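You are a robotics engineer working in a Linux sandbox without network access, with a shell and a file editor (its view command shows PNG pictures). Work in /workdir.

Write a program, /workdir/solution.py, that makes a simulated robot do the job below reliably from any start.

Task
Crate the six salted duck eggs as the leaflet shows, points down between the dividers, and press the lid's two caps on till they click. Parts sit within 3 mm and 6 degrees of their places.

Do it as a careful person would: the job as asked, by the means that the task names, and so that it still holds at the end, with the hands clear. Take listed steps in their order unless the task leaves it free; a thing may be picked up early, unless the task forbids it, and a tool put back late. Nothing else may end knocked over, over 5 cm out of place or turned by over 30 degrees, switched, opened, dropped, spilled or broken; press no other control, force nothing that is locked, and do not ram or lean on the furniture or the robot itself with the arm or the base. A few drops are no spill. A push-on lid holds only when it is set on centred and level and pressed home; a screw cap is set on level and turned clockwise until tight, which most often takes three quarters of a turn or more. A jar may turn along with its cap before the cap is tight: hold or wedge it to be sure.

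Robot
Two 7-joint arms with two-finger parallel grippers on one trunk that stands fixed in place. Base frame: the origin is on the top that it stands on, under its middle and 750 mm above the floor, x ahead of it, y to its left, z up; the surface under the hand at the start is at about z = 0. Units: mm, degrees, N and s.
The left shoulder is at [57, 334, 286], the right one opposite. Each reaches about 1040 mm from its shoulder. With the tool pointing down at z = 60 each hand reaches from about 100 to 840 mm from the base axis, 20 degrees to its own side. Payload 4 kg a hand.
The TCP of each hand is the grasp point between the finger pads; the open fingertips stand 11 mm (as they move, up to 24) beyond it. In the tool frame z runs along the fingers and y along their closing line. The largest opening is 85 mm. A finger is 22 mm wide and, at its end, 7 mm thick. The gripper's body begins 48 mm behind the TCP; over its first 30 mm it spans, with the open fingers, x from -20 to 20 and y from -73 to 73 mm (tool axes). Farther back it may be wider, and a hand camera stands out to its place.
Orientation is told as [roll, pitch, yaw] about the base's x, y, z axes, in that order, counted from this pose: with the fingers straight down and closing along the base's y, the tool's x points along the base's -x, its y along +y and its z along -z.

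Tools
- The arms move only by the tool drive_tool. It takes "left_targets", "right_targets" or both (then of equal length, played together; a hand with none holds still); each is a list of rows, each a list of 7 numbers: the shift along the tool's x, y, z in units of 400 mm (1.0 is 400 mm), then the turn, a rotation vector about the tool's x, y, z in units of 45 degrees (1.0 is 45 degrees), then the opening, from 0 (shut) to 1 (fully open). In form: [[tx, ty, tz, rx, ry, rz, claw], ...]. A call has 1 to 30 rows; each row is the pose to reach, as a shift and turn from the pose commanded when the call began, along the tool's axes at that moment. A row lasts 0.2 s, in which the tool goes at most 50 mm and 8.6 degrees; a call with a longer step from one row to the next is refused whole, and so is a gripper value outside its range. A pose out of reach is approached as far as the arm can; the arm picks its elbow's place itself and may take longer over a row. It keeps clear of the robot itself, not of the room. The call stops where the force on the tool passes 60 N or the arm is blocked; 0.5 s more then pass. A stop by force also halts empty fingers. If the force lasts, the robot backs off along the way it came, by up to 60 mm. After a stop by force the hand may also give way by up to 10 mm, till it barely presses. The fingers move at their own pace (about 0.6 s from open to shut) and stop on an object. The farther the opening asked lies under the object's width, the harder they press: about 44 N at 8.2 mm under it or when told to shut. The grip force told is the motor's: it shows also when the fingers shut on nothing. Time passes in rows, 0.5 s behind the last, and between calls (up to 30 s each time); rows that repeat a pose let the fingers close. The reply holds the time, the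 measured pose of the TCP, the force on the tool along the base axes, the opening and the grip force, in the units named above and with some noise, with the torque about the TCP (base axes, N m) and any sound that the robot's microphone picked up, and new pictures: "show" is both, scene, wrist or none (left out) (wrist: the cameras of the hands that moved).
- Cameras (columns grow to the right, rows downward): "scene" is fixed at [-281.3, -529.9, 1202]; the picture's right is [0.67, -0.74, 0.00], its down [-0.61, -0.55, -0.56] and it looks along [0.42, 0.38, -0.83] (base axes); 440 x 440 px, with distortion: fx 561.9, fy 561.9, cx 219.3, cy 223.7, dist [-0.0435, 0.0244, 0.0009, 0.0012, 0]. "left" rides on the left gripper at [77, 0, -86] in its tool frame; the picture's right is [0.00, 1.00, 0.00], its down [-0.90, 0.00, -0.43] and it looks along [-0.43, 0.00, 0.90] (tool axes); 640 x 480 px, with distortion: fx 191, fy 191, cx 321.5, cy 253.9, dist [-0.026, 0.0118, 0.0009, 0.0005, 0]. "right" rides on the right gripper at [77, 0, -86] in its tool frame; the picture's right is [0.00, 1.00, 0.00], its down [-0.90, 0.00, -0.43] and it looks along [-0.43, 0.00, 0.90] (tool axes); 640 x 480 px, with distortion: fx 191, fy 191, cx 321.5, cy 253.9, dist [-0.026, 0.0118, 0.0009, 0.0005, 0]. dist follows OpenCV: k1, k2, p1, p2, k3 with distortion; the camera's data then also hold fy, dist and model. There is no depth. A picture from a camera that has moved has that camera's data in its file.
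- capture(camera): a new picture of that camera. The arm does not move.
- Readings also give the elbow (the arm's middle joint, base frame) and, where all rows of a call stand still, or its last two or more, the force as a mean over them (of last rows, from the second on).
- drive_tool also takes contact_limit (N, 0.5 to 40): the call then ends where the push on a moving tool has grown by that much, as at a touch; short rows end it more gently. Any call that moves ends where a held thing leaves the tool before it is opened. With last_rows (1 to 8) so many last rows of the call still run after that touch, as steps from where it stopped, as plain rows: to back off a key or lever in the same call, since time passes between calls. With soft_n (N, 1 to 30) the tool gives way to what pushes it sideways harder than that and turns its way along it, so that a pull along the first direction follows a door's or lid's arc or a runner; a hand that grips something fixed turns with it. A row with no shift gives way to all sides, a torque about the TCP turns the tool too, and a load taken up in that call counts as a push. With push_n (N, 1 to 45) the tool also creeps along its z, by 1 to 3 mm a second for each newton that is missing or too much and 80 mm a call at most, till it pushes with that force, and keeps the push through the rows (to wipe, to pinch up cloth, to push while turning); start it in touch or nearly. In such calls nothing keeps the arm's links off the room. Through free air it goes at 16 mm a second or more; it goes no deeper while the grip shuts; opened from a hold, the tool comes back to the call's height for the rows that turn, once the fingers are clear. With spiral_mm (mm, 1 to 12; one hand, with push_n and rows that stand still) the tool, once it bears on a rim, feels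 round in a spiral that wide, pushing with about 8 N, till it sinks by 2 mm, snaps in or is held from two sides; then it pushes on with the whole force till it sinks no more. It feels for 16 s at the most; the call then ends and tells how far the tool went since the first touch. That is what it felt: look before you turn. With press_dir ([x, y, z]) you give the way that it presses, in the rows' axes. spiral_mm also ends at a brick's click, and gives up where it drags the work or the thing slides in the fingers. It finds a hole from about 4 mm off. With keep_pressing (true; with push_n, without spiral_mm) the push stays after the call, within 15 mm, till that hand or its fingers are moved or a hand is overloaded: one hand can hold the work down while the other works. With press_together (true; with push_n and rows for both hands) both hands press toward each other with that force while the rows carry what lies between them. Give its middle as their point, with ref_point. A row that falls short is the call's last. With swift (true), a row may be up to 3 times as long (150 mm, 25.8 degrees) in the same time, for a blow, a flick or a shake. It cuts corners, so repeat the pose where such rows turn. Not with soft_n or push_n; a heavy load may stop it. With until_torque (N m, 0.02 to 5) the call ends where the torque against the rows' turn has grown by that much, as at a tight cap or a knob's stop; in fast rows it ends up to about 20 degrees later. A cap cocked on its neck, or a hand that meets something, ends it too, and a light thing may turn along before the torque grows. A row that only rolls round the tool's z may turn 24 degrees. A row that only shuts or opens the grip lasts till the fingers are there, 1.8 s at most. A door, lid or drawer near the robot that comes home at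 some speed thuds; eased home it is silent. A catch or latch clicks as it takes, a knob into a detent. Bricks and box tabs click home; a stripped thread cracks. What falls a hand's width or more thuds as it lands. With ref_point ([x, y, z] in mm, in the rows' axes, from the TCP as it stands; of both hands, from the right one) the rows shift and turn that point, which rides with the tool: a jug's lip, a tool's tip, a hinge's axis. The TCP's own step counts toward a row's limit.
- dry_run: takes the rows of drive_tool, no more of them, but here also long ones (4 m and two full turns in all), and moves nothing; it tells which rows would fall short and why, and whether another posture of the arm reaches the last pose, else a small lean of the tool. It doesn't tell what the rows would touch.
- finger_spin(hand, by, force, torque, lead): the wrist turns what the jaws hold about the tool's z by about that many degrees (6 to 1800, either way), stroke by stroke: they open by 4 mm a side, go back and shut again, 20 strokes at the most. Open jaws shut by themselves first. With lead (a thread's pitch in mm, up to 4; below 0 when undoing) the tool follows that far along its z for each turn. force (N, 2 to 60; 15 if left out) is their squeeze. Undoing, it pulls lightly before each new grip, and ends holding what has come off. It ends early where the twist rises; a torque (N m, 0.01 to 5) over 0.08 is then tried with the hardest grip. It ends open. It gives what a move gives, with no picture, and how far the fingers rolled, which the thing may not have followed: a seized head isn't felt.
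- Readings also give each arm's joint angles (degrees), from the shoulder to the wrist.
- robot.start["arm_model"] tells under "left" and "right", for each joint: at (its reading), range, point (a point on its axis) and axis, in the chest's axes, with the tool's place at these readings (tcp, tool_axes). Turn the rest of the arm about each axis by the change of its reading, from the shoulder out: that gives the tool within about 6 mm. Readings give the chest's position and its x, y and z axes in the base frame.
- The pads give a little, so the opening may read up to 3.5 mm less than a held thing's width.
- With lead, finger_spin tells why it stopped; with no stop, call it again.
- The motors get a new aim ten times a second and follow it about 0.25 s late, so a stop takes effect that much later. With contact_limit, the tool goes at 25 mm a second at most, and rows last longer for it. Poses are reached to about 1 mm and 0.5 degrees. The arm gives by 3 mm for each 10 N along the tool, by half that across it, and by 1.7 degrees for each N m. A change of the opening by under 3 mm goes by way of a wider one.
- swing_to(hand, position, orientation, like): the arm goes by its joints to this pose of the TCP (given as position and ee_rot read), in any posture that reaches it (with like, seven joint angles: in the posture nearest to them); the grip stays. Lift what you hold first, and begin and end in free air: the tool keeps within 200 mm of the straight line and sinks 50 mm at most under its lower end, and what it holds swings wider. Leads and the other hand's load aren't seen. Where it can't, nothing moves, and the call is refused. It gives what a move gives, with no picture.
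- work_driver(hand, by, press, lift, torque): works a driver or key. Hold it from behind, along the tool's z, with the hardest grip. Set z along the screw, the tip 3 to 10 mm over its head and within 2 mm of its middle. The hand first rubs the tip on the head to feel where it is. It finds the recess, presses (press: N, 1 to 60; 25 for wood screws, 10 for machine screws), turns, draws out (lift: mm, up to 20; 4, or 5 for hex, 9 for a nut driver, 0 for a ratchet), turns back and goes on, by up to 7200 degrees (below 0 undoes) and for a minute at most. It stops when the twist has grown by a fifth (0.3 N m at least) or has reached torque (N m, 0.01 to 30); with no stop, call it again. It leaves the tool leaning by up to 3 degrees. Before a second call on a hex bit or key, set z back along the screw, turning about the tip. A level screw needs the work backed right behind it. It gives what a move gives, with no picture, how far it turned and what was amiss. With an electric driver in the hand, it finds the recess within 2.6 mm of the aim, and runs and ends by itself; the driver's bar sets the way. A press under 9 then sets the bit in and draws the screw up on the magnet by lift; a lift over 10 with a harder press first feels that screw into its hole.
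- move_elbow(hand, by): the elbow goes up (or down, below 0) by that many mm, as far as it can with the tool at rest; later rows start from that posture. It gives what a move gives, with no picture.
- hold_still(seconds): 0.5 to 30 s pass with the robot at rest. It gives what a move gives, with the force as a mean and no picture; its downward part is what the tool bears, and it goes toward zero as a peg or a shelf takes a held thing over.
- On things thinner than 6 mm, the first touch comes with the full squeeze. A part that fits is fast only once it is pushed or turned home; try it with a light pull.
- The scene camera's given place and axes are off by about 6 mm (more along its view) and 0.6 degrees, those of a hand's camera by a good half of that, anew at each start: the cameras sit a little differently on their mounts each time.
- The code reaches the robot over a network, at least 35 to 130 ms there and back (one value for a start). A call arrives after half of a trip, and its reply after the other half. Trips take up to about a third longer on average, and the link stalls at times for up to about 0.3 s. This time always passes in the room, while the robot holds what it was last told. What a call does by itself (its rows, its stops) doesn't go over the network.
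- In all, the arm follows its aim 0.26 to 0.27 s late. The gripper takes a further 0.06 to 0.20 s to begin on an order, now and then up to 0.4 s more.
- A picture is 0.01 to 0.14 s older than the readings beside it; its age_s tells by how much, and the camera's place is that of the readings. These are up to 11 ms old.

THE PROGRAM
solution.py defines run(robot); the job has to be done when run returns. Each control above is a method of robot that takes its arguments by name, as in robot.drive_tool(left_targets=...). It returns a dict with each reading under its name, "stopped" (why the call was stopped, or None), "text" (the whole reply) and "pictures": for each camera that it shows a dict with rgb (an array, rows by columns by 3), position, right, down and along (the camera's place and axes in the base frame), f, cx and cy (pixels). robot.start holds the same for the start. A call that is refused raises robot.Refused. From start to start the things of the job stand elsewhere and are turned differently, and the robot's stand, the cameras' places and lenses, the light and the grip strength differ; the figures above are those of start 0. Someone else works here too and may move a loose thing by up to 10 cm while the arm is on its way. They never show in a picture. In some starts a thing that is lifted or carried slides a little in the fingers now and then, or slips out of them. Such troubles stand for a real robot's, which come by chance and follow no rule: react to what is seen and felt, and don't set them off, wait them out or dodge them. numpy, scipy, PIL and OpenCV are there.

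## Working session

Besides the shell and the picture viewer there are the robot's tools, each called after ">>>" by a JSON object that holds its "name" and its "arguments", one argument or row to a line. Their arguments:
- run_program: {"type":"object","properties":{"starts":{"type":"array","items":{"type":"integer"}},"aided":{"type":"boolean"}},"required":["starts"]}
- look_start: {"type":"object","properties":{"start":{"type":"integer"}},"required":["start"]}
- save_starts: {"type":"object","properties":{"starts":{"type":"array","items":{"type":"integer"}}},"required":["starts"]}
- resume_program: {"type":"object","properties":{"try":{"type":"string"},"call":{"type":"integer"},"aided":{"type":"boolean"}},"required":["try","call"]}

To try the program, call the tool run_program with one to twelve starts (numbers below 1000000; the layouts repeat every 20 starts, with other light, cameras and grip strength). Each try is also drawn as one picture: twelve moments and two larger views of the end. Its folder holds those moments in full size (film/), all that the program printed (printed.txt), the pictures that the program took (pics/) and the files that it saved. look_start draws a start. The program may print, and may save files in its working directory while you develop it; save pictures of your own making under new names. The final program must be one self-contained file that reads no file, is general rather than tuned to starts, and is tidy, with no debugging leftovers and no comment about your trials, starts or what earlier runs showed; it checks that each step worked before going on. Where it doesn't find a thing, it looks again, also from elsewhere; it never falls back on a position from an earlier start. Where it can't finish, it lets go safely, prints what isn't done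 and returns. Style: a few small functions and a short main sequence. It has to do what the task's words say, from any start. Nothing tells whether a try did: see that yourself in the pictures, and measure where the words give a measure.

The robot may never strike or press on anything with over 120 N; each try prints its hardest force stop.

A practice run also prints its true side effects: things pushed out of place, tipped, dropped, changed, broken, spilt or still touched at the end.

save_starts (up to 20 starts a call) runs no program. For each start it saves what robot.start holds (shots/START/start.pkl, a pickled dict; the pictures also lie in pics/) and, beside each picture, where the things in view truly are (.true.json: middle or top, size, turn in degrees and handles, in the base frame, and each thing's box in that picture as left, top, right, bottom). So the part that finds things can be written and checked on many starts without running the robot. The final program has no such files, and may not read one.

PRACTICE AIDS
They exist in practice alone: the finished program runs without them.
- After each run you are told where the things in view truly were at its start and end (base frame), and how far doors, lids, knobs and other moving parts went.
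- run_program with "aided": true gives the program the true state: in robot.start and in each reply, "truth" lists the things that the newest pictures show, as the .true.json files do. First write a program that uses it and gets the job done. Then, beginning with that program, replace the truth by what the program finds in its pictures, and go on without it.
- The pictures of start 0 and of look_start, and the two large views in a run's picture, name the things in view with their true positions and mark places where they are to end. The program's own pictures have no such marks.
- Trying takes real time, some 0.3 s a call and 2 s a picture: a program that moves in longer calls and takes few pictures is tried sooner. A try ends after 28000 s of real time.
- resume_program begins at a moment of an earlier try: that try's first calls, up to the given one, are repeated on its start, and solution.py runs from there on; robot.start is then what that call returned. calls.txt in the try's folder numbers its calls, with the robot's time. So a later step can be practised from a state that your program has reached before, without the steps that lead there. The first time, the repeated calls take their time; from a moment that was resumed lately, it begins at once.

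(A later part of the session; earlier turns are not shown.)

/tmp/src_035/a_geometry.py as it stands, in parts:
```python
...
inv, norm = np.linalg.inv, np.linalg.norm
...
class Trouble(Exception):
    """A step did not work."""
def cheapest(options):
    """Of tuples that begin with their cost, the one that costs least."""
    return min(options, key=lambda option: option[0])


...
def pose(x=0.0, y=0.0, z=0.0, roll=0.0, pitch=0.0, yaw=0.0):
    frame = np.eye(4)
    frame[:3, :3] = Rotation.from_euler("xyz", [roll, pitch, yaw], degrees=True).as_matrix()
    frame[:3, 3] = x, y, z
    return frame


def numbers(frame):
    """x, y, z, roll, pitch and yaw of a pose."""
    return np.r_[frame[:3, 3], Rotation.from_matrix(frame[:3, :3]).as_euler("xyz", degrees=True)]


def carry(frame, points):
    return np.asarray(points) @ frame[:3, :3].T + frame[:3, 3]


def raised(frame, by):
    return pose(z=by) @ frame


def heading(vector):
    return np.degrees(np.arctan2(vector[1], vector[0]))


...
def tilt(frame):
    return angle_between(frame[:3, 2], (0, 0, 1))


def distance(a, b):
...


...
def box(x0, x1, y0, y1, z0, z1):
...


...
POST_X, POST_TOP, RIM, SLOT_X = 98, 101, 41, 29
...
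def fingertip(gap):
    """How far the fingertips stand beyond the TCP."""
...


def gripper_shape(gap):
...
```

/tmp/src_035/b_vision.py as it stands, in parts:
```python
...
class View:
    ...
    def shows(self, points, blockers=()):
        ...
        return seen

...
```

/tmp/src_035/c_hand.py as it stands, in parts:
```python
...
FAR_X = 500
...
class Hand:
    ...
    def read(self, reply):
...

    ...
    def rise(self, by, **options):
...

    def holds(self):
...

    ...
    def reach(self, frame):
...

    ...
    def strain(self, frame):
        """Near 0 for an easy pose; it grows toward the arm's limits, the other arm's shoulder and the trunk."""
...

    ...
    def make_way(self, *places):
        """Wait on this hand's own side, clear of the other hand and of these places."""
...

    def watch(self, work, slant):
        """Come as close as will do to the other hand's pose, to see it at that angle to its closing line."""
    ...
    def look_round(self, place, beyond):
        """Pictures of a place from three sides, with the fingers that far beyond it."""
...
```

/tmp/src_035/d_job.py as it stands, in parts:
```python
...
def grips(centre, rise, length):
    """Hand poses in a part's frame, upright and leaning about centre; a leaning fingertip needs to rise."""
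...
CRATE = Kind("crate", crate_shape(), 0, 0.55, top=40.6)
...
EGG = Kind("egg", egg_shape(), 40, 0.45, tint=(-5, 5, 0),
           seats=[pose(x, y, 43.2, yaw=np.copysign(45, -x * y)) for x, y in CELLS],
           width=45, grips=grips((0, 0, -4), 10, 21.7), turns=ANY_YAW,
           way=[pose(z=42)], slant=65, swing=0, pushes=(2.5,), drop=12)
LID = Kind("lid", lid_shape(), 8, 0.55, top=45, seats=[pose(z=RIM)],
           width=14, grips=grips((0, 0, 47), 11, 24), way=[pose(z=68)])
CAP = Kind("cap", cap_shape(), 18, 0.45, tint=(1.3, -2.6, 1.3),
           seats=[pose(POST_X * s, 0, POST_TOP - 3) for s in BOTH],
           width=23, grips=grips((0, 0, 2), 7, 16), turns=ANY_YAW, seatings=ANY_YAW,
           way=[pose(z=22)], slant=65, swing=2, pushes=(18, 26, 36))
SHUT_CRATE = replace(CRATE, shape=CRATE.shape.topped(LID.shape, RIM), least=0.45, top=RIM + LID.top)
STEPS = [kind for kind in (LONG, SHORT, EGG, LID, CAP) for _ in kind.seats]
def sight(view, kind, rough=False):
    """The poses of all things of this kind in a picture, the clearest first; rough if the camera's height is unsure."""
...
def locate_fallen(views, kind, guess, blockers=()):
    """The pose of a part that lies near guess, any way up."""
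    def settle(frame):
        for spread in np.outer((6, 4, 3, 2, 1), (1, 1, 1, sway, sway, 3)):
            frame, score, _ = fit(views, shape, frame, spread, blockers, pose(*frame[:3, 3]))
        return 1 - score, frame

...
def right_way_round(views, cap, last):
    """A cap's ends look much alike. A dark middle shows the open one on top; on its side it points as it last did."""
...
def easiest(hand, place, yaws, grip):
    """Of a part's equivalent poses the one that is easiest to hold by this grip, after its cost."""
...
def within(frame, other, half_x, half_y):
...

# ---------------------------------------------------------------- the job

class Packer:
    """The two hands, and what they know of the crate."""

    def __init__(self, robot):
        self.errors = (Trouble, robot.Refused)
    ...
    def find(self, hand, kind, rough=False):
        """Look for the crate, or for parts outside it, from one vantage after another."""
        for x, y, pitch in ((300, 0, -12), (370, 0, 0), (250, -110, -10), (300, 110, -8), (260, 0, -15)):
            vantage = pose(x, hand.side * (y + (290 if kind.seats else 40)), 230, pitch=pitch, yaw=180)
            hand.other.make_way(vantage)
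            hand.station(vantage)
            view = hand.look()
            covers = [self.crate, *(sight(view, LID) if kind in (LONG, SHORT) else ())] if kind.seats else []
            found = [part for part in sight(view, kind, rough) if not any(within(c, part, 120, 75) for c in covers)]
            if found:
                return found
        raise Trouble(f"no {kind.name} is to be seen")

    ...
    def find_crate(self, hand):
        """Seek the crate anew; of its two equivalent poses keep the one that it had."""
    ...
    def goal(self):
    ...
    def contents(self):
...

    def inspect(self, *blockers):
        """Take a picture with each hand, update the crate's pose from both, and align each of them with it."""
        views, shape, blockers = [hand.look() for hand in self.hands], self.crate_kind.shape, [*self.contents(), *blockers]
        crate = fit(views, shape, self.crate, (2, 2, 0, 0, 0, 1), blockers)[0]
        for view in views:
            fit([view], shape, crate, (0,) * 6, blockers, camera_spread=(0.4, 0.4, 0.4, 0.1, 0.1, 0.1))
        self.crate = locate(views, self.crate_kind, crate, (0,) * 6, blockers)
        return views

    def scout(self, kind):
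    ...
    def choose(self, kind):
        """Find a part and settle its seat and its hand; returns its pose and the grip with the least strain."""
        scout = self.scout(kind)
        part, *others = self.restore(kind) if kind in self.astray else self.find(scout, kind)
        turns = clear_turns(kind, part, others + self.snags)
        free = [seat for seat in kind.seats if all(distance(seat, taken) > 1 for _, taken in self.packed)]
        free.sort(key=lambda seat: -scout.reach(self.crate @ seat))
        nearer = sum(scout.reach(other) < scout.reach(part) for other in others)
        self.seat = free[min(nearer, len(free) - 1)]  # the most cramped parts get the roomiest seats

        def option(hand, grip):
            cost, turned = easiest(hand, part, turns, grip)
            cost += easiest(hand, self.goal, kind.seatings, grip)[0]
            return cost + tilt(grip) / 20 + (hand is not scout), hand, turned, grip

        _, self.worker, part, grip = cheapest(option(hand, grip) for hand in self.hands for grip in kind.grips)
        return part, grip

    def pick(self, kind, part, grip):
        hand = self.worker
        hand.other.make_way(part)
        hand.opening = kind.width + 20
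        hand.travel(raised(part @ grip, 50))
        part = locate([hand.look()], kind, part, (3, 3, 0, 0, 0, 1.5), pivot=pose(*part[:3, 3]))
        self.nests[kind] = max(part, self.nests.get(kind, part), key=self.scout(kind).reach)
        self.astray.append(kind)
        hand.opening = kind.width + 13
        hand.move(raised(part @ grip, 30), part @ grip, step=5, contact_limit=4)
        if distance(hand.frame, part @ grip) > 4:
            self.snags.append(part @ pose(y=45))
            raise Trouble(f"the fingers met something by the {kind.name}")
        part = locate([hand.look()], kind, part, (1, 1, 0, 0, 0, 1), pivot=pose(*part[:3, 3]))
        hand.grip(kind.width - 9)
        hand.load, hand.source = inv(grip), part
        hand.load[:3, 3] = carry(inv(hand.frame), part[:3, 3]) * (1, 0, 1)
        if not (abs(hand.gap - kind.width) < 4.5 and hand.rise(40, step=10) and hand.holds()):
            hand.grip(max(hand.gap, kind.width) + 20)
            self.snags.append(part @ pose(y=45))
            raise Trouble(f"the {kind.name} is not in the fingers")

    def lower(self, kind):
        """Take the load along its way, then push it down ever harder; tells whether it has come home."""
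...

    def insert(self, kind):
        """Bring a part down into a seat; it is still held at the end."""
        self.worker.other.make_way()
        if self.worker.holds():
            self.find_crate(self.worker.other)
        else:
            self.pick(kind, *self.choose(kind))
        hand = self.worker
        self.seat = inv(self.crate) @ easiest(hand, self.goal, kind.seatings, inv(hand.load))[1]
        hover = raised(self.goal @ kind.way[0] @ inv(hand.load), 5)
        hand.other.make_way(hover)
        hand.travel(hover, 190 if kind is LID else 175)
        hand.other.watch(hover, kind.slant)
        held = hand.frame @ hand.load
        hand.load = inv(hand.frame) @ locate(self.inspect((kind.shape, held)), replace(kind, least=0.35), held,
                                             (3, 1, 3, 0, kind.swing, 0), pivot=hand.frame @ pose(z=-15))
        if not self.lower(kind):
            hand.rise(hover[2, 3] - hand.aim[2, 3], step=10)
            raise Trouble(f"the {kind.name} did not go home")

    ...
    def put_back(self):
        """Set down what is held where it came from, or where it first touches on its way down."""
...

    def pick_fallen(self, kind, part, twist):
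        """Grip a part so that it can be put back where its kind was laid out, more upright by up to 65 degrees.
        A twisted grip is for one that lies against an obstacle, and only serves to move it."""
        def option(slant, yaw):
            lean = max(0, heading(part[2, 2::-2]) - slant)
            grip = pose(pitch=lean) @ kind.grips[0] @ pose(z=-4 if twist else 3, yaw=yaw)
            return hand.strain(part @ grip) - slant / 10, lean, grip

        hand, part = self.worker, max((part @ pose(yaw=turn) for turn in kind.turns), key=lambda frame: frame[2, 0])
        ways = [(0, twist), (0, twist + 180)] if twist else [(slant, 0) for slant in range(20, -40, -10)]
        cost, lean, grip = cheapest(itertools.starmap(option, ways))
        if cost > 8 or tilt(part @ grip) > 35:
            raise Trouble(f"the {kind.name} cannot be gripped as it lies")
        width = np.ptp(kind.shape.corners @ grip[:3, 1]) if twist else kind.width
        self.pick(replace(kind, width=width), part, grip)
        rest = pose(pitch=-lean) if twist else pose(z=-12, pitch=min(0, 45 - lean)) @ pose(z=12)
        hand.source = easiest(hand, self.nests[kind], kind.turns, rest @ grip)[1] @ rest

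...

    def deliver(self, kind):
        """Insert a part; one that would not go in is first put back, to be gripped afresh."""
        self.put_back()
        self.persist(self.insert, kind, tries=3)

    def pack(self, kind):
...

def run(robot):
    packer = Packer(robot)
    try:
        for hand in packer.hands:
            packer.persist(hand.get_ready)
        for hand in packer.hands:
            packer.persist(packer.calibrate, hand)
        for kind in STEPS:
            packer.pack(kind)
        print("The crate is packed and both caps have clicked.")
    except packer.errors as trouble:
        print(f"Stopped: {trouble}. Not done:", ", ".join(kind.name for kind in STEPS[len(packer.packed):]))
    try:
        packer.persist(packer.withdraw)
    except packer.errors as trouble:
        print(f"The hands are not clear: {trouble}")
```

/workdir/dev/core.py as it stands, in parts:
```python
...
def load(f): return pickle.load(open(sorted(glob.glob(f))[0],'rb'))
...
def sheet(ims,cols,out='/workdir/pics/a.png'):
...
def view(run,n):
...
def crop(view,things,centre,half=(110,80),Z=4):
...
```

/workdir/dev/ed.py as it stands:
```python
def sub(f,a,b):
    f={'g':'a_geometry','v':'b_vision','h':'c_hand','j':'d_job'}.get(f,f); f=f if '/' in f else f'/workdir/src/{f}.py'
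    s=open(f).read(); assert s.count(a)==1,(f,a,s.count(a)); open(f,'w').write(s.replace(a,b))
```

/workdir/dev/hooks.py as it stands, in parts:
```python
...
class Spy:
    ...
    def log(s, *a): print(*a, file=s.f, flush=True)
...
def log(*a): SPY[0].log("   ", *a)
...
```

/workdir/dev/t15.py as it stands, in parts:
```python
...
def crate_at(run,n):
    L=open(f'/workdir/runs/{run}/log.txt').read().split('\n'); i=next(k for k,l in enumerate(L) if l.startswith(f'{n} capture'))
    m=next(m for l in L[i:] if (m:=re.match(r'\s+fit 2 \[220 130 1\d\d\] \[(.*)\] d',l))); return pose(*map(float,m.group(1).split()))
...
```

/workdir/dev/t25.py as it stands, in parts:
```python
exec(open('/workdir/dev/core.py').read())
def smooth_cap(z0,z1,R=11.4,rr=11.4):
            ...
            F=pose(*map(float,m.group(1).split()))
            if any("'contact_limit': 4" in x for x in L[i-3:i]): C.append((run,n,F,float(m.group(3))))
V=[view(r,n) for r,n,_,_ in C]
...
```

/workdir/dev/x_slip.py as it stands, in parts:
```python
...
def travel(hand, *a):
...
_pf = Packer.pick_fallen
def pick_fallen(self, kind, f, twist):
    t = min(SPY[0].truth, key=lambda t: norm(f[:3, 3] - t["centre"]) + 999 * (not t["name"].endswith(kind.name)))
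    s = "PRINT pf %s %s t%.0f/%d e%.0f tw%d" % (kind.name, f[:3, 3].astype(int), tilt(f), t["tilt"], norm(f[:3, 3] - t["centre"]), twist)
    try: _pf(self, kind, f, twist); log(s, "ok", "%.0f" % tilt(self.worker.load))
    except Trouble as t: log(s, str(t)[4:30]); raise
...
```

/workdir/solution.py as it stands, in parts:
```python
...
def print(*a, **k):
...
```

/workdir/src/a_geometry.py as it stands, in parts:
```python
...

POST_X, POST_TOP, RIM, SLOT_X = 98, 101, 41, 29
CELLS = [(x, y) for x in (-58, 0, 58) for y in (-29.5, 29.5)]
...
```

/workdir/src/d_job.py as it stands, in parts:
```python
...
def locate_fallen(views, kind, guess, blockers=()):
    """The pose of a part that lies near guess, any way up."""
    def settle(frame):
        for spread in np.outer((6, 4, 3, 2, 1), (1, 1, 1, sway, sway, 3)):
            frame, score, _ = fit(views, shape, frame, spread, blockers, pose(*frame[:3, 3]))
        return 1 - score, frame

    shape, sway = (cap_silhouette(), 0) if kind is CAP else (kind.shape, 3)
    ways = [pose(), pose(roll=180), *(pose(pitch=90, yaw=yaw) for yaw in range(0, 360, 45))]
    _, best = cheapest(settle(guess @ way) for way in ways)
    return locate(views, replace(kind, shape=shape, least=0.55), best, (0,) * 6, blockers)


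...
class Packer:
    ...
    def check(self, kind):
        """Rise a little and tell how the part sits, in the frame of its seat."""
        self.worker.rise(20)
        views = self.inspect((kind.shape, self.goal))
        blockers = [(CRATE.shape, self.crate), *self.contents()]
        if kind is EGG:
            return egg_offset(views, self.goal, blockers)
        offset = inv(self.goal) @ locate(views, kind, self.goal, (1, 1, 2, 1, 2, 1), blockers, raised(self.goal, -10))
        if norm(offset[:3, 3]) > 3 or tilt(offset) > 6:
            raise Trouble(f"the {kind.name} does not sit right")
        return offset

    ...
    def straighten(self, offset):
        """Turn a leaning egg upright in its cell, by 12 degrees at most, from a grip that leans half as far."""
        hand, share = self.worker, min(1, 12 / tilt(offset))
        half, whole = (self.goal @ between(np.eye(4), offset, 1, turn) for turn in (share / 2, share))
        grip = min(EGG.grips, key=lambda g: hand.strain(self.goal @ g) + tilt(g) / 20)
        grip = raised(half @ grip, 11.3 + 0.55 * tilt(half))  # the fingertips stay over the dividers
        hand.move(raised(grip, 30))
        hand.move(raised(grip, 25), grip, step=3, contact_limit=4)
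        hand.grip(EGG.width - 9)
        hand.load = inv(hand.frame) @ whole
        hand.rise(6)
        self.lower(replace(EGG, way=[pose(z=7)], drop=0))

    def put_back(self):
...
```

```bash
cd /workdir && grep "TRUE salted" runs/035_start100/log.txt | grep "(31[0-9].0, 10" | head -2; grep "TRUE salted" runs/035_start103/log.txt | grep "(42[0-9].0, 11" | head -1; cat > /tmp/e4.py <<'E'
exec(open('/workdir/dev/ed.py').read())
s=open('/workdir/src/d_job.py').read()
a=s.index('    def pick_fallen(self'); b=s.index('    def deliver(self')
s=s[:a]+'''    def pick_fallen(self, kind, part):
        """Grip a part so that it can be put back where its kind was laid out, more upright by up to 65 degrees.
        A twisted grip is for one that lies against an obstacle, and only serves to move it."""
        def option(twist, slant):
            grip = pose(pitch=fall) @ pose(pitch=slant, yaw=twist)
            width = max(kind.width, np.ptp(kind.shape.corners @ grip[:3, 1]) if twist else 0)
            grip = grip @ kind.grips[0] @ pose(z=3 - (width - kind.width) / 2.5)
            remaining = fall if twist else max(0, fall + slant - 45)
            corners = carry(inv(self.crate) @ part @ grip, gripper_shape(width + 13).corners)
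            clashes = (abs(corners) < (112, 67, POST_TOP)).all(1).sum()
            clashes += 3 * sum(within(part @ grip, snag, 20, 50) for snag in self.snags)
            return hand.strain(part @ grip) + 2 * clashes + remaining / 10 + abs(slant) / 30, width, grip, remaining

        hand, part = self.worker, max((part @ pose(yaw=turn) for turn in kind.turns), key=lambda frame: frame[2, 0])
        fall, twists = heading(part[2, 2::-2]), range(0, 360, 45) if kind in (EGG, CAP) else (0,)
        cost, width, grip, remaining = cheapest(option(twist, slant) for twist in twists for slant in range(-20, 40, 10))
        if cost > 40 or tilt(part @ grip) > 35:
            raise Trouble(f"the {kind.name} cannot be gripped as it lies")
        self.pick(replace(kind, width=width), part, grip)
        rest = pose(z=-12, pitch=-remaining) @ pose(z=12)
        hand.source = easiest(hand, self.nests[kind], kind.turns, rest @ grip)[1] @ rest

    def examine(self, kind, guesses):
        """Look at one likely place after another from three sides, and yield the pose of the part that lies there."""
        for guess in guesses:
            with suppress(Trouble):
                views = self.worker.look_round(guess, -25)
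                part = locate_fallen(views, kind, guess, [(CRATE.shape, self.crate), *self.contents()])
                yield right_way_round(views, part, self.worker.source) if kind is CAP else part

    def restore(self, kind):
        """Like find, but a close look makes sure of the first part. If none stands, a fallen one is set up again."""
        self.worker = self.scout(kind)
        for _ in range(8):
            guesses, fallen = self.find(self.worker, replace(kind, least=0.25), True), []
            for part in self.examine(kind, [guess for guess in guesses if guess[0, 3] < FAR_X][:4]):
                if tilt(part) < 15 and abs(part[2, 3] - kind.rest) < 3:
                    part = pose(*part[:2, 3], kind.rest, yaw=numbers(part)[5])
                    return [part, *(other for other in guesses if distance(other, part) > 30)]
                fallen.append(part)
            if not fallen:
                break
            self.pick_fallen(kind, fallen[0])
            self.put_back()
        return self.find(self.worker, kind)

    def adopt_egg(self):
        """Tell whether an egg has fallen into a free cell. If so, the hands go there as if they had put it in."""
        self.worker = self.left
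        self.find_crate(self.worker)
        eggs = [egg for view in self.worker.look_round(self.crate, 30) for egg in sight(view, replace(EGG, least=0.2))]
        for self.seat in self.free_seats(EGG):
            for egg in self.examine(EGG, [egg for egg in eggs if distance(egg, self.goal) < 15][:1]):
                crosswise = abs(egg[:3, 2] @ self.goal[:3, 1]) > 0.7
                self.seat = self.seat @ pose(yaw=90 * crosswise)
                _, self.worker, grip = cheapest((easiest(hand, self.goal, EGG.seatings, grip)[0] + tilt(grip) / 20, hand, grip)
                                                for hand in self.hands for grip in EGG.grips)
                self.worker.load = inv(grip)
                self.hover(EGG)
                return True
        return False

'''+s[b:]
a=s.index('    def insert(self'); b=s.index('        held = hand.frame @ hand.load')
s=s[:a]+'''    def hover(self, kind):
        """Bring the working hand over the seat, and the other one near to watch."""
        hand = self.worker
        self.seat = inv(self.crate) @ easiest(hand, self.goal, kind.seatings, inv(hand.load))[1]
        hover = raised(self.goal @ kind.way[0] @ inv(hand.load), 5)
        hand.other.make_way(hover)
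        hand.travel(hover, {LID: 190, CAP: 160}.get(kind, 175))
        hand.other.watch(hover, kind.slant)
        return hover

    def insert(self, kind):
        """Bring a part down into a seat; the hand is still there at the end."""
        self.worker.other.make_way()
        if self.worker.holds():
            self.find_crate(self.worker.other)
        elif kind is EGG and kind in self.astray and self.adopt_egg():
            return
        else:
            self.pick(kind, *self.choose(kind))
        hand, hover = self.worker, self.hover(kind)
'''+s[b:]
open('/workdir/src/d_job.py','w').write(s)
sub('j','''        free = [seat for seat in kind.seats if all(distance(seat, taken) > 1 for _, taken in self.packed)]
        free.sort(key=lambda seat: -scout.reach(self.crate @ seat))
''','''        free = sorted(self.free_seats(kind), key=lambda seat: -scout.reach(self.crate @ seat))
''')
sub('j','''    def inspect(self''','''    def free_seats(self, kind):
        return [seat for seat in kind.seats if all(distance(seat, taken) > 1 for _, taken in self.packed)]

    def inspect(self''')
sub('j','return 1 - score, frame','return 0.1 * (tilt(frame) > 135) - score, frame')
sub('j','''        for x, y, pitch in ((300, 0, -12), (370, 0, 0), (250, -110, -10), (300, 110, -8), (260, 0, -15)):
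''','''        for x, y, pitch in VANTAGES:
''')
sub('j','''# ---------------------------------------------------------------- the job
''','''# ---------------------------------------------------------------- the job

VANTAGES = [(300, 0, -12), (370, 0, 0), (250, -110, -10), (300, 110, -8), (260, 0, -15),  # x, outward shift, pitch
            (370, -280, 0), (200, -280, -10), (330, -500, 0)]

''')
sub('j','for x, y, pitch in VANTAGES:','for x, y, pitch in VANTAGES if kind.seats else VANTAGES[:5]:')
sub('j','within(c, part, 120, 75)','within(c, part, 116, 71)')
s=open('/workdir/src/d_job.py').read(); s=s.replace('self.snags.append(part @ pose(y=45))','self.snags.append(part @ grip @ pose(y=45))'); open('/workdir/src/d_job.py','w').write(s)
sub('/workdir/dev/x_slip.py','''def pick_fallen(self, kind, f, twist):''','''def pick_fallen(self, kind, f):''')
sub('/workdir/dev/x_slip.py',''' e%.0f tw%d" % (kind.name, f[:3, 3].astype(int), tilt(f), t["tilt"], norm(f[:3, 3] - t["centre"]), twist)
    try: _pf(self, kind, f, twist); log(s, "ok", "%.0f" % tilt(self.worker.load))''',''' e%.0f" % (kind.name, f[:3, 3].astype(int), tilt(f), t["tilt"], norm(f[:3, 3] - t["centre"]))
    try: _pf(self, kind, f); log(s, "ok>%.0f" % tilt(self.worker.source))''')
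E
python3 /tmp/e4.py; grep -n "dropped at" -A0 runs/035_start{100,103,113,131}/log.txt | head -0; sed -n '204,208p' runs/035_start100/calls.txt | cut -c1-100; ls dev
```

```text
      TRUE salted duck egg (310.0, 100.0, 47.0) 55 0 MOVED@206
      TRUE salted duck egg (311.0, 101.0, 47.0) 55 0 
      TRUE salted duck egg (424.0, 113.0, 44.0) 14 0 MOVED@255
204 363.6 s drive_tool
205 365.2 s drive_tool
206 368.2 s drive_tool
207 371.2 s drive_tool
208 371.3 s capture
B
F
L
P
S
agree.py
ba.py
capcases.py
core.py
ed.py
geo.py
hooks.py
inhand.py
lib0.py
measure.py
measure2.py
mont.py
pv.py
scores.py
slips.py
t1.py
t10.py
t11.py
t12.py
t13.py
t14.py
t15.py
t16.py
t2.py
t20.py
t21.py
t22.py
t23.py
t24.py
t25.py
t3.py
t4.py
t5.py
t6.py
t7.py
t8.py
t9.py
tri.py
x1.py
x2.py
x3.py
x_drop.py
x_round.py
x_slip.py
```

```bash
cd /workdir && cat > /tmp/e5.py <<'E'
s=open('/workdir/src/d_job.py').read()
a=s.index('        def option(twist, slant):'); b=s.index('    def examine(self')
s=s[:a]+'''        def option(turned, twist, slant):
            fall = abs(heading(turned[2, 2::-2]))
            grip = pose(pitch=fall) @ pose(pitch=slant, yaw=twist)
            width = max(kind.width, np.ptp(kind.shape.corners @ grip[:3, 1]) if twist else 0)
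            grip = grip @ kind.grips[0] @ pose(z=3 - (width - kind.width) / 2.5)
            lean = fall if twist else max(0, fall + slant - 45)
            cost = hand.strain(turned @ grip) + self.hindrance(turned @ grip, fingers) + lean / 10 + abs(slant) / 30
            return cost, turned, grip, width, lean

        hand, fingers = self.worker, gripper_shape(kind.width + 20)
        level = [part @ pose(yaw=turn) for turn in kind.turns]
        level = [frame for frame in level if frame[2, 0] > max(other[2, 0] for other in level) - 0.001]
        ways = itertools.product(level, range(0, 360, 45) if kind in (EGG, CAP) else (0,), range(-20, 40, 10))
        cost, part, grip, width, lean = cheapest(itertools.starmap(option, ways))
        if cost > 40 or tilt(part @ grip) > 35:
            raise Trouble(f"the {kind.name} cannot be gripped as it lies")
        self.pick(replace(kind, width=width), part, grip)
        rest = pose(z=-12, pitch=-lean) @ pose(z=12) if lean < 45 else pose(pitch=-lean)
        hand.source = easiest(hand, self.nests[kind], kind.turns, rest @ grip)[1] @ rest

'''+s[b:]
s=s.replace('''    def pick_fallen(self''','''    def hindrance(self, frame, fingers):
        """How much the crate, and what was met before, are in the way of a hand."""
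        in_crate = (abs(carry(inv(self.crate) @ frame, fingers.corners)) < (112, 67, POST_TOP)).all(1)
        return 2 * in_crate.sum() + 6 * sum(within(frame, snag, 20, 50) for snag in self.snags)

    def pick_fallen(self''')
open('/workdir/src/d_job.py','w').write(s)
E
python3 /tmp/e5.py; cat > dev/R <<'E'
#!/usr/bin/env python3
"R run:call ... : build a solution.py that resumes these moments"
import sys,os,warnings; warnings.simplefilter('ignore'); exec(open('/workdir/dev/core.py').read())
ST={}
for a in sys.argv[1:]:
    run,call=a.split(':'); call=int(call); d=f'/workdir/runs/{run}/'; L=open(d+'log.txt').read().split('\n')
    k=-1; at={}; nests={}
    for i,l in enumerate(L):
        if '=====' in l: k+=1
        m=re.match(r'\s+fit (\d) \[(.*?)\] \[(.*)\] d',l)
        if m:
            F=list(map(float,m.group(3).split()))
            if m.group(1)=='2' and m.group(2).startswith('220 130'): C=F
            if m.group(1)=='1' and k>=0 and abs(F[2]-STEPS[k].rest)<.1 and any("'contact_limit': 4" in x for x in L[i-4:i]): nests.setdefault(STEPS.index(STEPS[k]),[]).append(F)
        if 'RESULT' in l: at[k]=int(np.argmin([distance(pose(*C)@s,pose(*F)) for s in STEPS[k].seats]))
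        if l.startswith(f'{call} '): t=float(l.split()[3]); break
    mounts=[pickle.load(open(sorted(glob.glob(d+f'v*_{h}.pkl'),key=lambda f:int(f.split('/v')[-1].split('_')[0]))[-1],'rb'))['mount'].tolist() for h in ('left','right')]
    ST[t]=dict(k=k,at=[at[j] for j in range(k)],C=C,mounts=mounts,nests=nests)
x=open('/workdir/dev/x_slip.py').read()
open('/tmp/x_res.py','w').write('\nST = %r\n'%ST+x[x.index('_pf ='):]+'''
def run(robot):
    s = ST[min(ST, key=lambda t: abs(t - robot.start["t"]))]; p = Packer(robot); kind = STEPS[s["k"]]
    for h, m in zip(p.hands, s["mounts"]): h.mount = np.array(m); h.opening = h.gap
    p.crate = pose(*s["C"]); p.packed = [(q, q.seats[i]) for q, i in zip(STEPS, s["at"])]; p.astray = [kind]
    p.nests = {STEPS[k]: max((pose(*f) for f in v), key=p.scout(STEPS[k]).reach) for k, v in s["nests"].items()}
    p.worker = min(p.hands, key=lambda h: h.frame[2, 3])
    if kind is CAP: p.crate_kind = SHUT_CRATE
    try:
        for q in STEPS[s["k"]:]:
            if q is kind: p.pack(q)
    except p.errors as t: print("Stopped:", t)
''')
os.system('/workdir/dev/B /tmp/x_res.py')
E
chmod +x dev/R; dev/R 035_start100:206 035_start103:255 035_start113:546 035_start131:541
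```

```text
(no output)
```

>>> {"name": "resume_program", "arguments": {
  "try": "035_start100",
  "call": 206,
  "aided": true
}}

```text
start 100: the program ran to its end; ended at 724 s after 269 calls; force stops 0; side effects: none; picture: runs/036_start100/film.png
truly, at the start (base frame, mm): egg crate middle [282.0, 41.0, 51.0], turned -95.0 degrees; salted duck egg middle [225.0, 384.0, 40.0], turned -94.0 degrees; salted duck egg middle [219.0, 284.0, 40.0], turned -94.0 degrees; salted duck egg middle [310.0, 378.0, 40.0], turned -94.0 degrees; salted duck egg middle [304.0, 279.0, 40.0], turned -94.0 degrees; salted duck egg middle [395.0, 373.0, 40.0], turned -94.0 degrees; salted duck egg middle [388.0, 273.0, 40.0], turned -94.0 degrees; long divider middle [255.0, -205.0, 29.0], turned -90.0 degrees; short divider middle [200.0, -179.0, 29.0], turned 0.0 degrees; short divider middle [200.0, -311.0, 29.0], turned 0.0 degrees; slatted lid middle [400.0, -245.0, 43.0], turned -90.0 degrees; post cap middle [250.0, -330.0, 18.0], turned -90.0 degrees; post cap middle [295.0, -355.0, 18.0], turned -90.0 degrees; egg crate leaflet middle [596.0, 59.0, 133.0], turned -90.0 degrees; crate parts board middle [330.0, -245.0, 15.0], turned -90.0 degrees; egg board middle [322.0, 327.0, 15.0], turned -94.0 degrees
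truly, at the end (base frame, mm): egg crate middle [273.0, 24.0, 51.0], turned -96.0 degrees; salted duck egg middle [225.0, 384.0, 40.0], turned -94.0 degrees; salted duck egg middle [219.0, 284.0, 40.0], turned -94.0 degrees; salted duck egg middle [310.0, 379.0, 40.0], turned -94.0 degrees; salted duck egg middle [308.0, 79.0, 43.0], turned 39.0 degrees; salted duck egg middle [250.0, 85.0, 43.0], turned -66.0 degrees; salted duck egg middle [244.0, 27.0, 43.0], turned 144.0 degrees; long divider middle [273.0, 24.0, 30.0], turned -96.0 degrees; short divider middle [270.0, -5.0, 30.0], turned 84.0 degrees; short divider middle [277.0, 53.0, 30.0], turned 84.0 degrees; slatted lid middle [402.0, -245.0, 43.0], turned -90.0 degrees; post cap middle [251.0, -330.0, 18.0], turned -90.0 degrees; post cap middle [296.0, -355.0, 18.0], turned -90.0 degrees; crate parts board middle [332.0, -245.0, 15.0], turned -90.0 degrees; egg crate leaflet middle [596.0, 59.0, 133.0], turned -90.0 degrees; egg board middle [322.0, 328.0, 15.0], turned -94.0 degrees
Stopped: the egg does not stand upright
```

>>> {"name": "resume_program", "arguments": {
  "try": "035_start113",
  "call": 546,
  "aided": true
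}}

```text
start 113: the program ran to its end; ended at 1386 s after 136 calls; force stops 0; side effects: asin lid is still touched; picture: runs/037_start113/film.png
truly, at the start (base frame, mm): egg crate middle [270.0, 79.0, 51.0], turned -84.0 degrees; salted duck egg middle [213.0, 390.0, 40.0], turned -85.0 degrees; salted duck egg middle [221.0, 291.0, 40.0], turned -85.0 degrees; salted duck egg middle [298.0, 397.0, 40.0], turned -85.0 degrees; salted duck egg middle [306.0, 297.0, 40.0], turned -85.0 degrees; salted duck egg middle [383.0, 404.0, 40.0], turned -85.0 degrees; salted duck egg middle [390.0, 304.0, 40.0], turned -85.0 degrees; long divider middle [227.0, -221.0, 29.0], turned -88.0 degrees; short divider middle [171.0, -198.0, 29.0], turned 2.0 degrees; short divider middle [176.0, -329.0, 29.0], turned 2.0 degrees; slatted lid middle [374.0, -256.0, 43.0], turned -88.0 degrees; post cap middle [208.0, -353.0, 18.0], turned 60.0 degrees; post cap middle [273.0, -370.0, 18.0], turned -88.0 degrees; egg crate leaflet middle [596.0, 59.0, 133.0], turned -90.0 degrees; egg board middle [317.0, 348.0, 15.0], turned -86.0 degrees; crate parts board middle [304.0, -259.0, 15.0], turned -88.0 degrees
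truly, at the end (base frame, mm): egg crate middle [265.0, 76.0, 51.0], turned -85.0 degrees; salted duck egg middle [235.0, 74.0, 43.0], turned -85.0 degrees; salted duck egg middle [299.0, 21.0, 43.0], turned -58.0 degrees; salted duck egg middle [241.0, 16.0, 43.0], turned 65.0 degrees; salted duck egg middle [294.0, 79.0, 43.0], turned 5.0 degrees; salted duck egg middle [289.0, 136.0, 43.0], turned -145.0 degrees; salted duck egg middle [230.0, 131.0, 43.0], turned 155.0 degrees; long divider middle [264.0, 76.0, 30.0], turned -85.0 degrees; short divider middle [262.0, 105.0, 30.0], turned 95.0 degrees; short divider middle [267.0, 47.0, 30.0], turned 95.0 degrees; slatted lid middle [265.0, 77.0, 76.0], turned -85.0 degrees; post cap middle [269.0, -49.0, 10.0], turned 132.0 degrees; egg board middle [318.0, 348.0, 15.0], turned -85.0 degrees; crate parts board middle [304.0, -259.0, 15.0], turned -88.0 degrees; egg crate leaflet middle [596.0, 59.0, 133.0], turned -90.0 degrees
Stopped: the right hand was stopped on its way
```

>>> {"name": "resume_program", "arguments": {
  "try": "035_start131",
  "call": 541,
  "aided": true
}}

```text
start 131: the program ran to its end; ended at 1265 s after 66 calls; force stops 0; side effects: none; picture: runs/038_start131/film.png
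truly, at the start (base frame, mm): egg crate middle [236.0, 51.0, 51.0], turned -90.0 degrees; salted duck egg middle [219.0, 378.0, 40.0], turned -88.0 degrees; salted duck egg middle [223.0, 278.0, 40.0], turned -88.0 degrees; salted duck egg middle [304.0, 381.0, 40.0], turned -88.0 degrees; salted duck egg middle [308.0, 281.0, 40.0], turned -88.0 degrees; salted duck egg middle [389.0, 384.0, 40.0], turned -88.0 degrees; salted duck egg middle [393.0, 284.0, 40.0], turned -88.0 degrees; long divider middle [239.0, -196.0, 29.0], turned -88.0 degrees; short divider middle [183.0, -172.0, 29.0], turned 2.0 degrees; short divider middle [188.0, -304.0, 29.0], turned 2.0 degrees; slatted lid middle [386.0, -230.0, 43.0], turned -88.0 degrees; post cap middle [239.0, -321.0, 18.0], turned -88.0 degrees; post cap middle [293.0, -315.0, 18.0], turned 129.0 degrees; egg crate leaflet middle [598.0, 72.0, 133.0], turned -90.0 degrees; crate parts board middle [316.0, -233.0, 15.0], turned -88.0 degrees; egg board middle [321.0, 332.0, 15.0], turned -88.0 degrees
truly, at the end (base frame, mm): egg crate middle [235.0, 50.0, 51.0], turned -91.0 degrees; salted duck egg middle [263.0, -9.0, 44.0], turned -103.0 degrees; salted duck egg middle [205.0, -8.0, 43.0], turned -33.0 degrees; salted duck egg middle [264.0, 49.0, 43.0], turned -62.0 degrees; salted duck egg middle [205.0, 50.0, 43.0], turned -92.0 degrees; salted duck egg middle [265.0, 107.0, 43.0], turned -152.0 degrees; salted duck egg middle [206.0, 108.0, 43.0], turned 149.0 degrees; short divider middle [235.0, 78.0, 30.0], turned 89.0 degrees; short divider middle [234.0, 21.0, 30.0], turned -91.0 degrees; slatted lid middle [234.0, 50.0, 76.0], turned -91.0 degrees; post cap middle [236.0, 148.0, 98.0],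 turned 177.0 degrees; post cap middle [233.0, -48.0, 98.0], turned 47.0 degrees; egg board middle [322.0, 331.0, 15.0], turned -88.0 degrees; egg crate leaflet middle [598.0, 72.0, 133.0], turned -90.0 degrees; crate parts board middle [315.0, -233.0, 15.0], turned -88.0 degrees
```

```bash
cd /workdir; for r in 36 37 38; do dev/P $r | sed -E 's/ +/ /g'; done; grep RESULT runs/036*/log.txt | awk '{printf "%s/%s ", $(NF-5), $NF}' | cut -c1-400; echo; dev/S 36 | head -1 | cut -c1-600
```

```text
100: @27 SLIP x14; @269 Stopped: egg does not stand upright; @269 FINAL 0/1 1/2 0/0 0/0 1/82 0/0 58/82 58/0 82/0 300/0 460/0 269/0
113: @10 pf cap [269 -48 11] t0/180 e2 right hand stopped on; @10 right hand stopped; @23 pf cap [269 -47 12] t0/180 e3 fingers met something by t; @23 fingers met something by cap; @35 pf cap [269 -48 12] t0/180 e2 cap not ex; @35 cap not expected; @48 pf cap [270 -47 12] t0/180 e3 fingers met something by t; @48 fingers met something by cap; @61 pf cap [271 -47 13] t0/180 e4 fingers met something by t; @61 fingers met something by cap; @72 pf cap [269 -48 11] t0/180 e2 right hand stopped on; @72 right hand stopped; @82 pf cap [269 -48 11] t0/180 e2 right hand stopped on; @82 right hand stopped; @92 pf cap [270 -47 12] t0/180 e3 right hand stopped on; @92 right hand stopped; @102 pf cap [270 -47 12] t0/180 e3 right hand stopped on; @102 right hand stopped; @115 pf cap [269 -47 12] t0/180 e3 fingers met something by t; @115 fingers met something by cap; @126 pf cap [269 -48 11] t0/180 e2 right hand stopped on; @126 right hand stopped; @136 pf cap [270 -48 11] t0/180 e2 right hand stopped on; @136 Stopped: right hand stopped; @136 FINAL 1/0 0/0 1/0 1/0 1/0 1/0 1/0 1/2 1/3 1/0 1/0 92/180
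131: @28 pf cap [348 241 19] t90/87 e1 ok>25; @66 FINAL 1/0 1/0 0/0 1/0 1/2 1/2 1/1 1/2 1/1 1/0 1/0 0/0
49.7/55 72.8/56 true/53 61.9/53 true/53 64.8/53 51.2/58 39.9/61 34.9/64 30.1/66 84.2/73 84.9/73 71.8/74 83.6/74 84.2/76 77.4/76 true/79 true/81 true/81 true/83 true/82 

036_start100 | j1 76 j4 131 j7 88 sw0 | j1 19 j4 133 j7 21 sw0 | tilts 49.7/55 72.8/56 63.9/53 61.9/53 53.5/53 64.8/53 51.2/58 39.9/61 34.9/64 30.1/66 84.2/73 84.9/73 71.8/74 83.6/74 84.2/76 77.4/76 86.4/79 86.4/81 87.8/81 91.3/83 89.0/82 | low !l6:5.2 !l6:6.3 !l6:6.9 !l6:6.7 !l6:6.4 !l6:6.0 l6:1.7 l6:2.9 l6:2.3 l6:2.9 !l6:4.0 !l6:4.1 !l6:3.7 !l6:3.6 !l6:4.6 !l6:4.5 !l6:3.9 !l6:4.8 !l6:4.6 !l6:3.9
```

```bash
cd /workdir && export X='fit 3|220 130|fit 1|fit 2' W=150; dev/L 036_start100 19 37 | sed -E 's/salted duck //; s/\(left hand\): //'; echo; dev/L 037_start113 9 25 | grep -v TRUE; cat > dev/cr.py <<'E'
exec(open('/workdir/dev/core.py').read())
run=sys.argv[1]; c=eval(sys.argv[2]); h=int(sys.argv[3])
sheet([crop(view(run,int(n)),[],c,(h,h),150/h) for n in sys.argv[4:]],min(5,len(sys.argv)-4),'/tmp/pv.png')
E
ls runs/037_start113 | grep pkl | head -8 | tr '\n' ' '; ls runs/036_start100 | grep pkl | head -12 | tr '\n' ' '
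```

```text
19 drive l 414.5  [315.1, 97.2, 108.0] [0.1, 0.0, 130.6] F [-0.7, -0.3, -0.7] g 49.9 0.0
20 drive l 415.4  [314.4, 97.8, 143.5] [0.1, 0.0, 130.6] F [0.3, -0.1, -0.5] g 49.9 0.0
21 drive l 416.4  [314.0, 98.1, 163.9] [0.0, 0.0, 130.6] F [-0.4, 0.6, 0.7] g 49.9 0.1
    RESULT egg [ 5.5  1.   3.3 41.2 30.7 11.8] tilt 49.7 true [5.4 1.7 3.8] 55
24 drive l 420.7  [311.7, 103.2, 109.2] [4.3, 3.9, 131.1] F [-0.5, 0.1, -0.9] g 49.9 0.2
25 drive l 423.5 cl4 [310.9, 101.1, 82.6] [4.2, 3.9, 131.1] F [0.2, 0.7, -0.1] g 49.9 0.3 row 11 TOUCH
      TRUE egg (310.0, 100.0, 47.0) 58 0 
26 drive l 424.7  [311.7, 102.3, 84.1] [4.1, 3.9, 131.2] F [1.4, 2.8, 4.5] g 38.1 4.9
      TRUE egg crate (279.0, 38.0, 51.0) 0 -95.0 
      TRUE egg (308.0, 97.0, 47.0) 58 0 
      TRUE egg (255.0, 98.0, 43.0) 3 0 
      TRUE egg (250.0, 41.0, 43.0) 1 0 
      TRUE long divider (279.0, 37.0, 30.0) 1 -94.0 
      TRUE short divider (277.0, 9.0, 30.0) 0 86.0 
      TRUE short divider (282.0, 67.0, 30.0) 2 85.0 
27 drive l 425.8  [309.9, 101.4, 88.5] [4.2, 4.0, 131.1] F [0.2, -0.3, 0.7] g 36.2 0.4 row 1 the held thing left the tool
      TRUE egg (307.0, 97.0, 47.0) 57 0 
      TRUE long divider (279.0, 37.0, 30.0) 2 -95.0 
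      TRUE short divider (282.0, 67.0, 30.0) 2 86.0 
    held left [  2.1  -0.6 -37.6   4.8   4.1  -0.1]
28 drive l 426.9  [315.9, 90.3, 87.0] [-4.9, -4.0, 131.1] F [-0.4, -0.5, 0.7] g 36.2 0.1
      TRUE egg (308.0, 97.0, 47.0) 57 0 
      TRUE egg (255.0, 98.0, 43.0) 2 0 
      TRUE long divider (279.0, 37.0, 30.0) 1 -95.0 
29 drive l 428.1 cl8 [314.5, 90.5, 86.0] [-4.8, -3.9, 131.1] F [0.1, -0.6, 2.8] g 36.4 1.0
      TRUE egg (308.0, 97.0, 47.0) 56 0 
      TRUE short divider (282.0, 67.0, 30.0) 1 86.0 
30 drive l 428.9  [315.2, 90.4, 85.6] [-4.8, -3.9, 131.1] F [-0.5, -1.1, 3.6] g 36.4 1.6
    lowered !l6:5.2
31 drive l 430.5  [315.2, 90.4, 85.6] [-4.7, -4.0, 131.2] F [-0.1, -0.6, 0.7] g 50.3 0.0
      TRUE long divider (279.0, 37.0, 30.0) 0 -95.0 
32 drive l 431.4  [314.5, 91.2, 118.7] [-5.1, -3.8, 131.2] F [-0.5, -0.6, -0.1] g 50.3 0.1
33 drive l 432.2  [315.2, 91.4, 137.9] [-5.1, -3.9, 131.2] F [0.2, 0.7, -0.2] g 50.3 0.0
    RESULT egg [ 4.6  1.7  5.7 61.4 52.  32.3] tilt 72.8 true [5.9 1.9 3.8] 56
36 drive l 436.4  [310.3, 98.1, 110.6] [3.2, 4.8, 130.5] F [-0.3, 0.6, 0.0] g 50.3 0.0
37 drive l 439.1 cl4 [308.0, 98.1, 80.9] [3.3, 4.7, 130.6] F [-0.2, -0.3, -0.3] g 50.3 0.1

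9 drive r 1053.8  [272.7, -59.1, 159.1] [-0.1, 29.7, -73.6] F [-0.3, 0.3, -0.2] g 43.5 0.0
10 drive r 1057.3 cl6 [272.8, -57.8, 95.2] [-0.1, 29.8, -73.5] F [-0.5, -1.0, 0.5] g 43.5 0.1 row 15 (right hand): TOUCH
    PRINT pf cap [269 -48  11] t0/180 e2 right hand was stopped on 
    PRINT Trying again: the right hand was stopped on its way
11 drive r 1062.1  [300.7, -290.9, 229.5] [-0.2, -12.3, 179.7] F [-1.0, 0.3, -0.1] g 43.5 0.1
12 swing r 1064.7  [300.3, -290.6, 230.2] [0.3, -12.0, 179.8] F [0.0, 0.1, -0.1] g 43.5 0.1
14 drive r 1068.5  [288.0, -57.1, 151.4] [-0.3, 0.1, 143.9] F [0.4, 0.4, 0.1] g 85.0 0.0
16 drive r 1072.1  [282.4, -23.8, 150.1] [-0.1, 0.1, -125.6] F [0.8, 0.0, -0.6] g 85.0 0.1
18 drive r 1075.4  [247.8, -30.5, 150.0] [0.2, 0.2, -36.0] F [0.3, 0.1, -0.1] g 85.0 0.1
20 drive r 1080.8  [272.7, -57.6, 160.5] [0.1, 30.4, -75.9] F [0.0, -0.8, 0.1] g 43.0 0.0
21 drive r 1084.6 cl6 [272.2, -59.7, 80.2] [0.0, 30.3, -75.8] F [0.5, -0.1, -0.4] g 43.0 0.0
23 drive r 1086.7 cl4 [270.6, -58.5, 55.6] [0.0, 30.3, -75.8] F [0.2, -1.8, 0.9] g 35.7 0.1 row 7 (right hand): TOUCH
    PRINT pf cap [269 -47  12] t0/180 e3 fingers met something by t
    PRINT Trying again: the fingers met something by the cap
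24 drive r 1091.9  [300.6, -289.1, 230.1] [0.1, -12.0, 179.9] F [-0.2, -0.4, -0.2] g 35.7 0.1
25 swing r 1097.8  [300.5, -290.2, 230.0] [-0.2, -11.8, 179.8] F [-0.4, 0.7, 0.2] g 35.7 0.0
v002_right.pkl v004_right.pkl v006_right.pkl v008_right.pkl v013_right.pkl v015_right.pkl v017_right.pkl v019_right.pkl v002_left.pkl v004_left.pkl v006_left.pkl v008_left.pkl v010_left.pkl v012_left.pkl v014_left.pkl v022_left.pkl v023_right.pkl v034_left.pkl v035_right.pkl v047_left.pkl 
```

```bash
cd /workdir && python3 dev/cr.py 037_start113 269,-49,10 60 4 6 8 22 && cp /tmp/pv.png /tmp/a1.png && python3 dev/cr.py 036_start100 311,101,47 60 10 12 22 23 && python3 -c "
import cv2,numpy as np; cv2.imwrite('/tmp/pv.png',np.vstack([cv2.imread('/tmp/a1.png'),cv2.imread('/tmp/pv.png')]))"
```

```text
(no output)
```

View /tmp/pv.png

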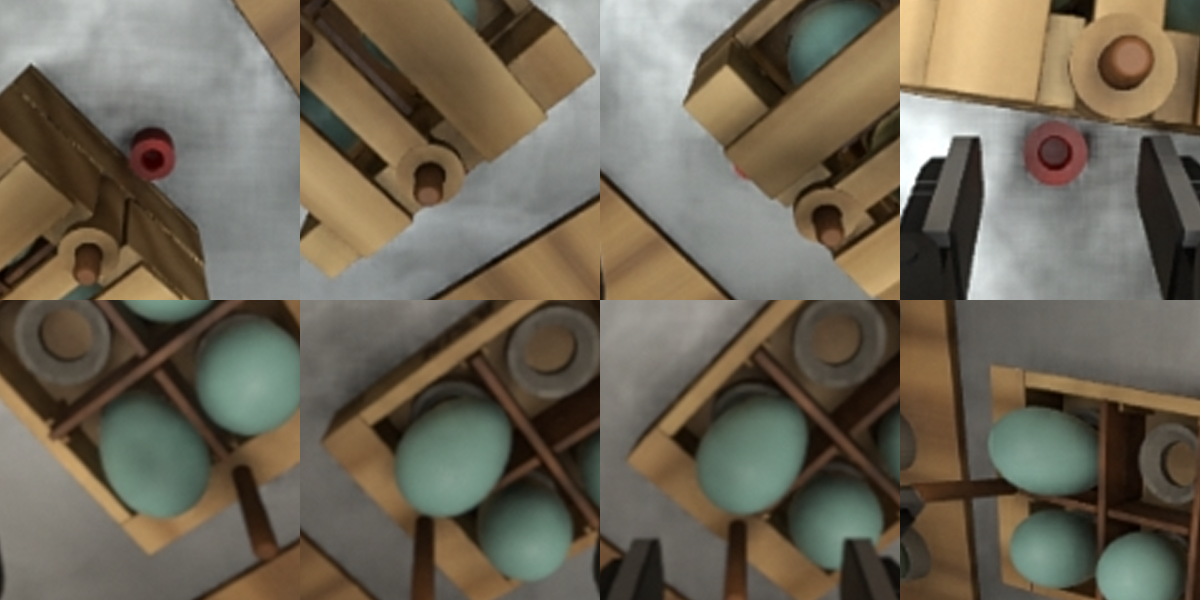

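```bash
cd /workdir && cat > /tmp/e6.py <<'E'
exec(open('/workdir/dev/ed.py').read())
sub('j','''                crosswise = abs(egg[:3, 2] @ self.goal[:3, 1]) > 0.7
                self.seat = self.seat @ pose(yaw=90 * crosswise)
''','''                if tilt(egg) > 30:
                    self.seat = self.seat @ pose(yaw=heading((inv(self.goal) @ egg)[:3, 2]))
''')
sub('j','''        grip = raised(half @ grip, 11.3 + 0.55 * tilt(half))  # the fingertips stay over the dividers
''','''        fingertips = carry(half @ grip, box(-11, 11, -32, 32, -fingertip(EGG.width), 0))
        grip = raised(half @ grip, DIVIDER_TOP + 1.5 - fingertips[:, 2].min())
''')
sub('j','''        hand.rise(6)
        self.lower(replace(EGG, way=[pose(z=7)], drop=0))
''','''        if hand.rise(6) and hand.holds():
            self.lower(replace(EGG, way=[pose(z=7)], drop=0))
''')
sub('g','POST_X, POST_TOP, RIM, SLOT_X = 98, 101, 41, 29','POST_X, POST_TOP, RIM, SLOT_X, DIVIDER_TOP = 98, 101, 41, 29, 49')
sub('j','''        in_crate = (abs(carry(inv(self.crate) @ frame, fingers.corners)) < (112, 67, POST_TOP)).all(1)
        return 2 * in_crate.sum() + 6 *''','''        depths = ((118, 73, POST_TOP) - abs(carry(inv(self.crate) @ frame, fingers.corners))).min(1)
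        return max(0, depths.max()) ** 2 / 10 + 6 *''')
sub('j','def option(turned, twist, slant):','def option(turned, twist, slant, shift):')
sub('j','grip @ kind.grips[0] @ pose(z=3 - (width - kind.width) / 2.5)','grip @ kind.grips[0] @ pose(shift, 0, 3 - (width - kind.width) / 2.5)')
sub('j','''            cost = hand.strain(turned @ grip) + self.hindrance(turned @ grip, fingers) + lean / 10 + abs(slant) / 30
            return cost, turned, grip, width, lean
''','''            cost = hand.strain(turned @ grip) + self.hindrance(turned @ grip, fingers)
            return cost + lean / 10 + abs(slant) / 30 + abs(shift) / 6, turned, grip, width, lean
''')
sub('j','''        ways = itertools.product(level, range(0, 360, 45) if kind in (EGG, CAP) else (0,), range(-20, 40, 10))
''','''        twists = range(0, 360, 30) if kind in (EGG, CAP) and len(level) < 3 else (0,)
        ways = itertools.product(level, twists, range(-20, 40, 10), (-6, 0, 6))
''')
sub('j','''                views = self.worker.look_round(guess, -25)
                part = locate_fallen(views, kind, guess, [(CRATE.shape, self.crate), *self.contents()])
''','''                views = [view for view in self.worker.look_round(guess, -25) if view.shows(guess[None, :3, 3], blockers)]
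                part = locate_fallen(views, kind, guess, blockers)
''')
sub('j','''        for guess in guesses:
            with suppress(Trouble):
''','''        blockers = [(CRATE.shape, self.crate), *self.contents()]
        for guess in guesses:
            with suppress(Trouble):
''')
sub('j','''    shape, sway = (cap''','''    if not views:
        raise Trouble(f"the {kind.name} is hidden")
    shape, sway = (cap''')
sub('j','grip = pose(pitch=fall) @ pose(pitch=slant, yaw=twist)','grip = pose(pitch=fall) @ pose(yaw=twist) @ pose(shift, pitch=slant)')
sub('j','pose(shift, 0, 3 - (width','pose(z=3 - (width')
E
python3 /tmp/e6.py; dev/R 035_start100:206 035_start113:546
```

```text
(no output)
```

>>> {"name": "resume_program", "arguments": {
  "try": "035_start100",
  "call": 206,
  "aided": true
}}

```text
start 100: the program ran to its end; ended at 824 s after 222 calls; force stops 0; side effects: none; picture: runs/039_start100/film.png
truly, at the start (base frame, mm): egg crate middle [282.0, 41.0, 51.0], turned -95.0 degrees; salted duck egg middle [225.0, 384.0, 40.0], turned -94.0 degrees; salted duck egg middle [219.0, 284.0, 40.0], turned -94.0 degrees; salted duck egg middle [310.0, 378.0, 40.0], turned -94.0 degrees; salted duck egg middle [304.0, 279.0, 40.0], turned -94.0 degrees; salted duck egg middle [395.0, 373.0, 40.0], turned -94.0 degrees; salted duck egg middle [388.0, 273.0, 40.0], turned -94.0 degrees; long divider middle [255.0, -205.0, 29.0], turned -90.0 degrees; short divider middle [200.0, -179.0, 29.0], turned 0.0 degrees; short divider middle [200.0, -311.0, 29.0], turned 0.0 degrees; slatted lid middle [400.0, -245.0, 43.0], turned -90.0 degrees; post cap middle [250.0, -330.0, 18.0], turned -90.0 degrees; post cap middle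 [295.0, -355.0, 18.0], turned -90.0 degrees; egg crate leaflet middle [596.0, 59.0, 133.0], turned -90.0 degrees; crate parts board middle [330.0, -245.0, 15.0], turned -90.0 degrees; egg board middle [322.0, 327.0, 15.0], turned -94.0 degrees
truly, at the end (base frame, mm): egg crate middle [280.0, 41.0, 51.0], turned -94.0 degrees; salted duck egg middle [314.0, 97.0, 44.0], turned -86.0 degrees; salted duck egg middle [305.0, -19.0, 43.0], turned -93.0 degrees; salted duck egg middle [310.0, 39.0, 43.0], turned -34.0 degrees; salted duck egg middle [246.0, -15.0, 43.0], turned 85.0 degrees; salted duck egg middle [256.0, 101.0, 43.0], turned -63.0 degrees; salted duck egg middle [251.0, 43.0, 43.0], turned 147.0 degrees; long divider middle [280.0, 41.0, 30.0], turned -94.0 degrees; short divider middle [279.0, 12.0, 30.0], turned 86.0 degrees; short divider middle [283.0, 70.0, 30.0], turned 86.0 degrees; slatted lid middle [402.0, -245.0, 43.0], turned -90.0 degrees; post cap middle [251.0, -330.0, 18.0], turned -90.0 degrees; post cap middle [296.0, -355.0, 18.0], turned -90.0 degrees; egg crate leaflet middle [600.0, 59.0, 133.0], turned -91.0 degrees; crate parts board middle [332.0, -245.0, 15.0], turned -90.0 degrees; egg board middle [325.0, 327.0, 15.0], turned -93.0 degrees
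```

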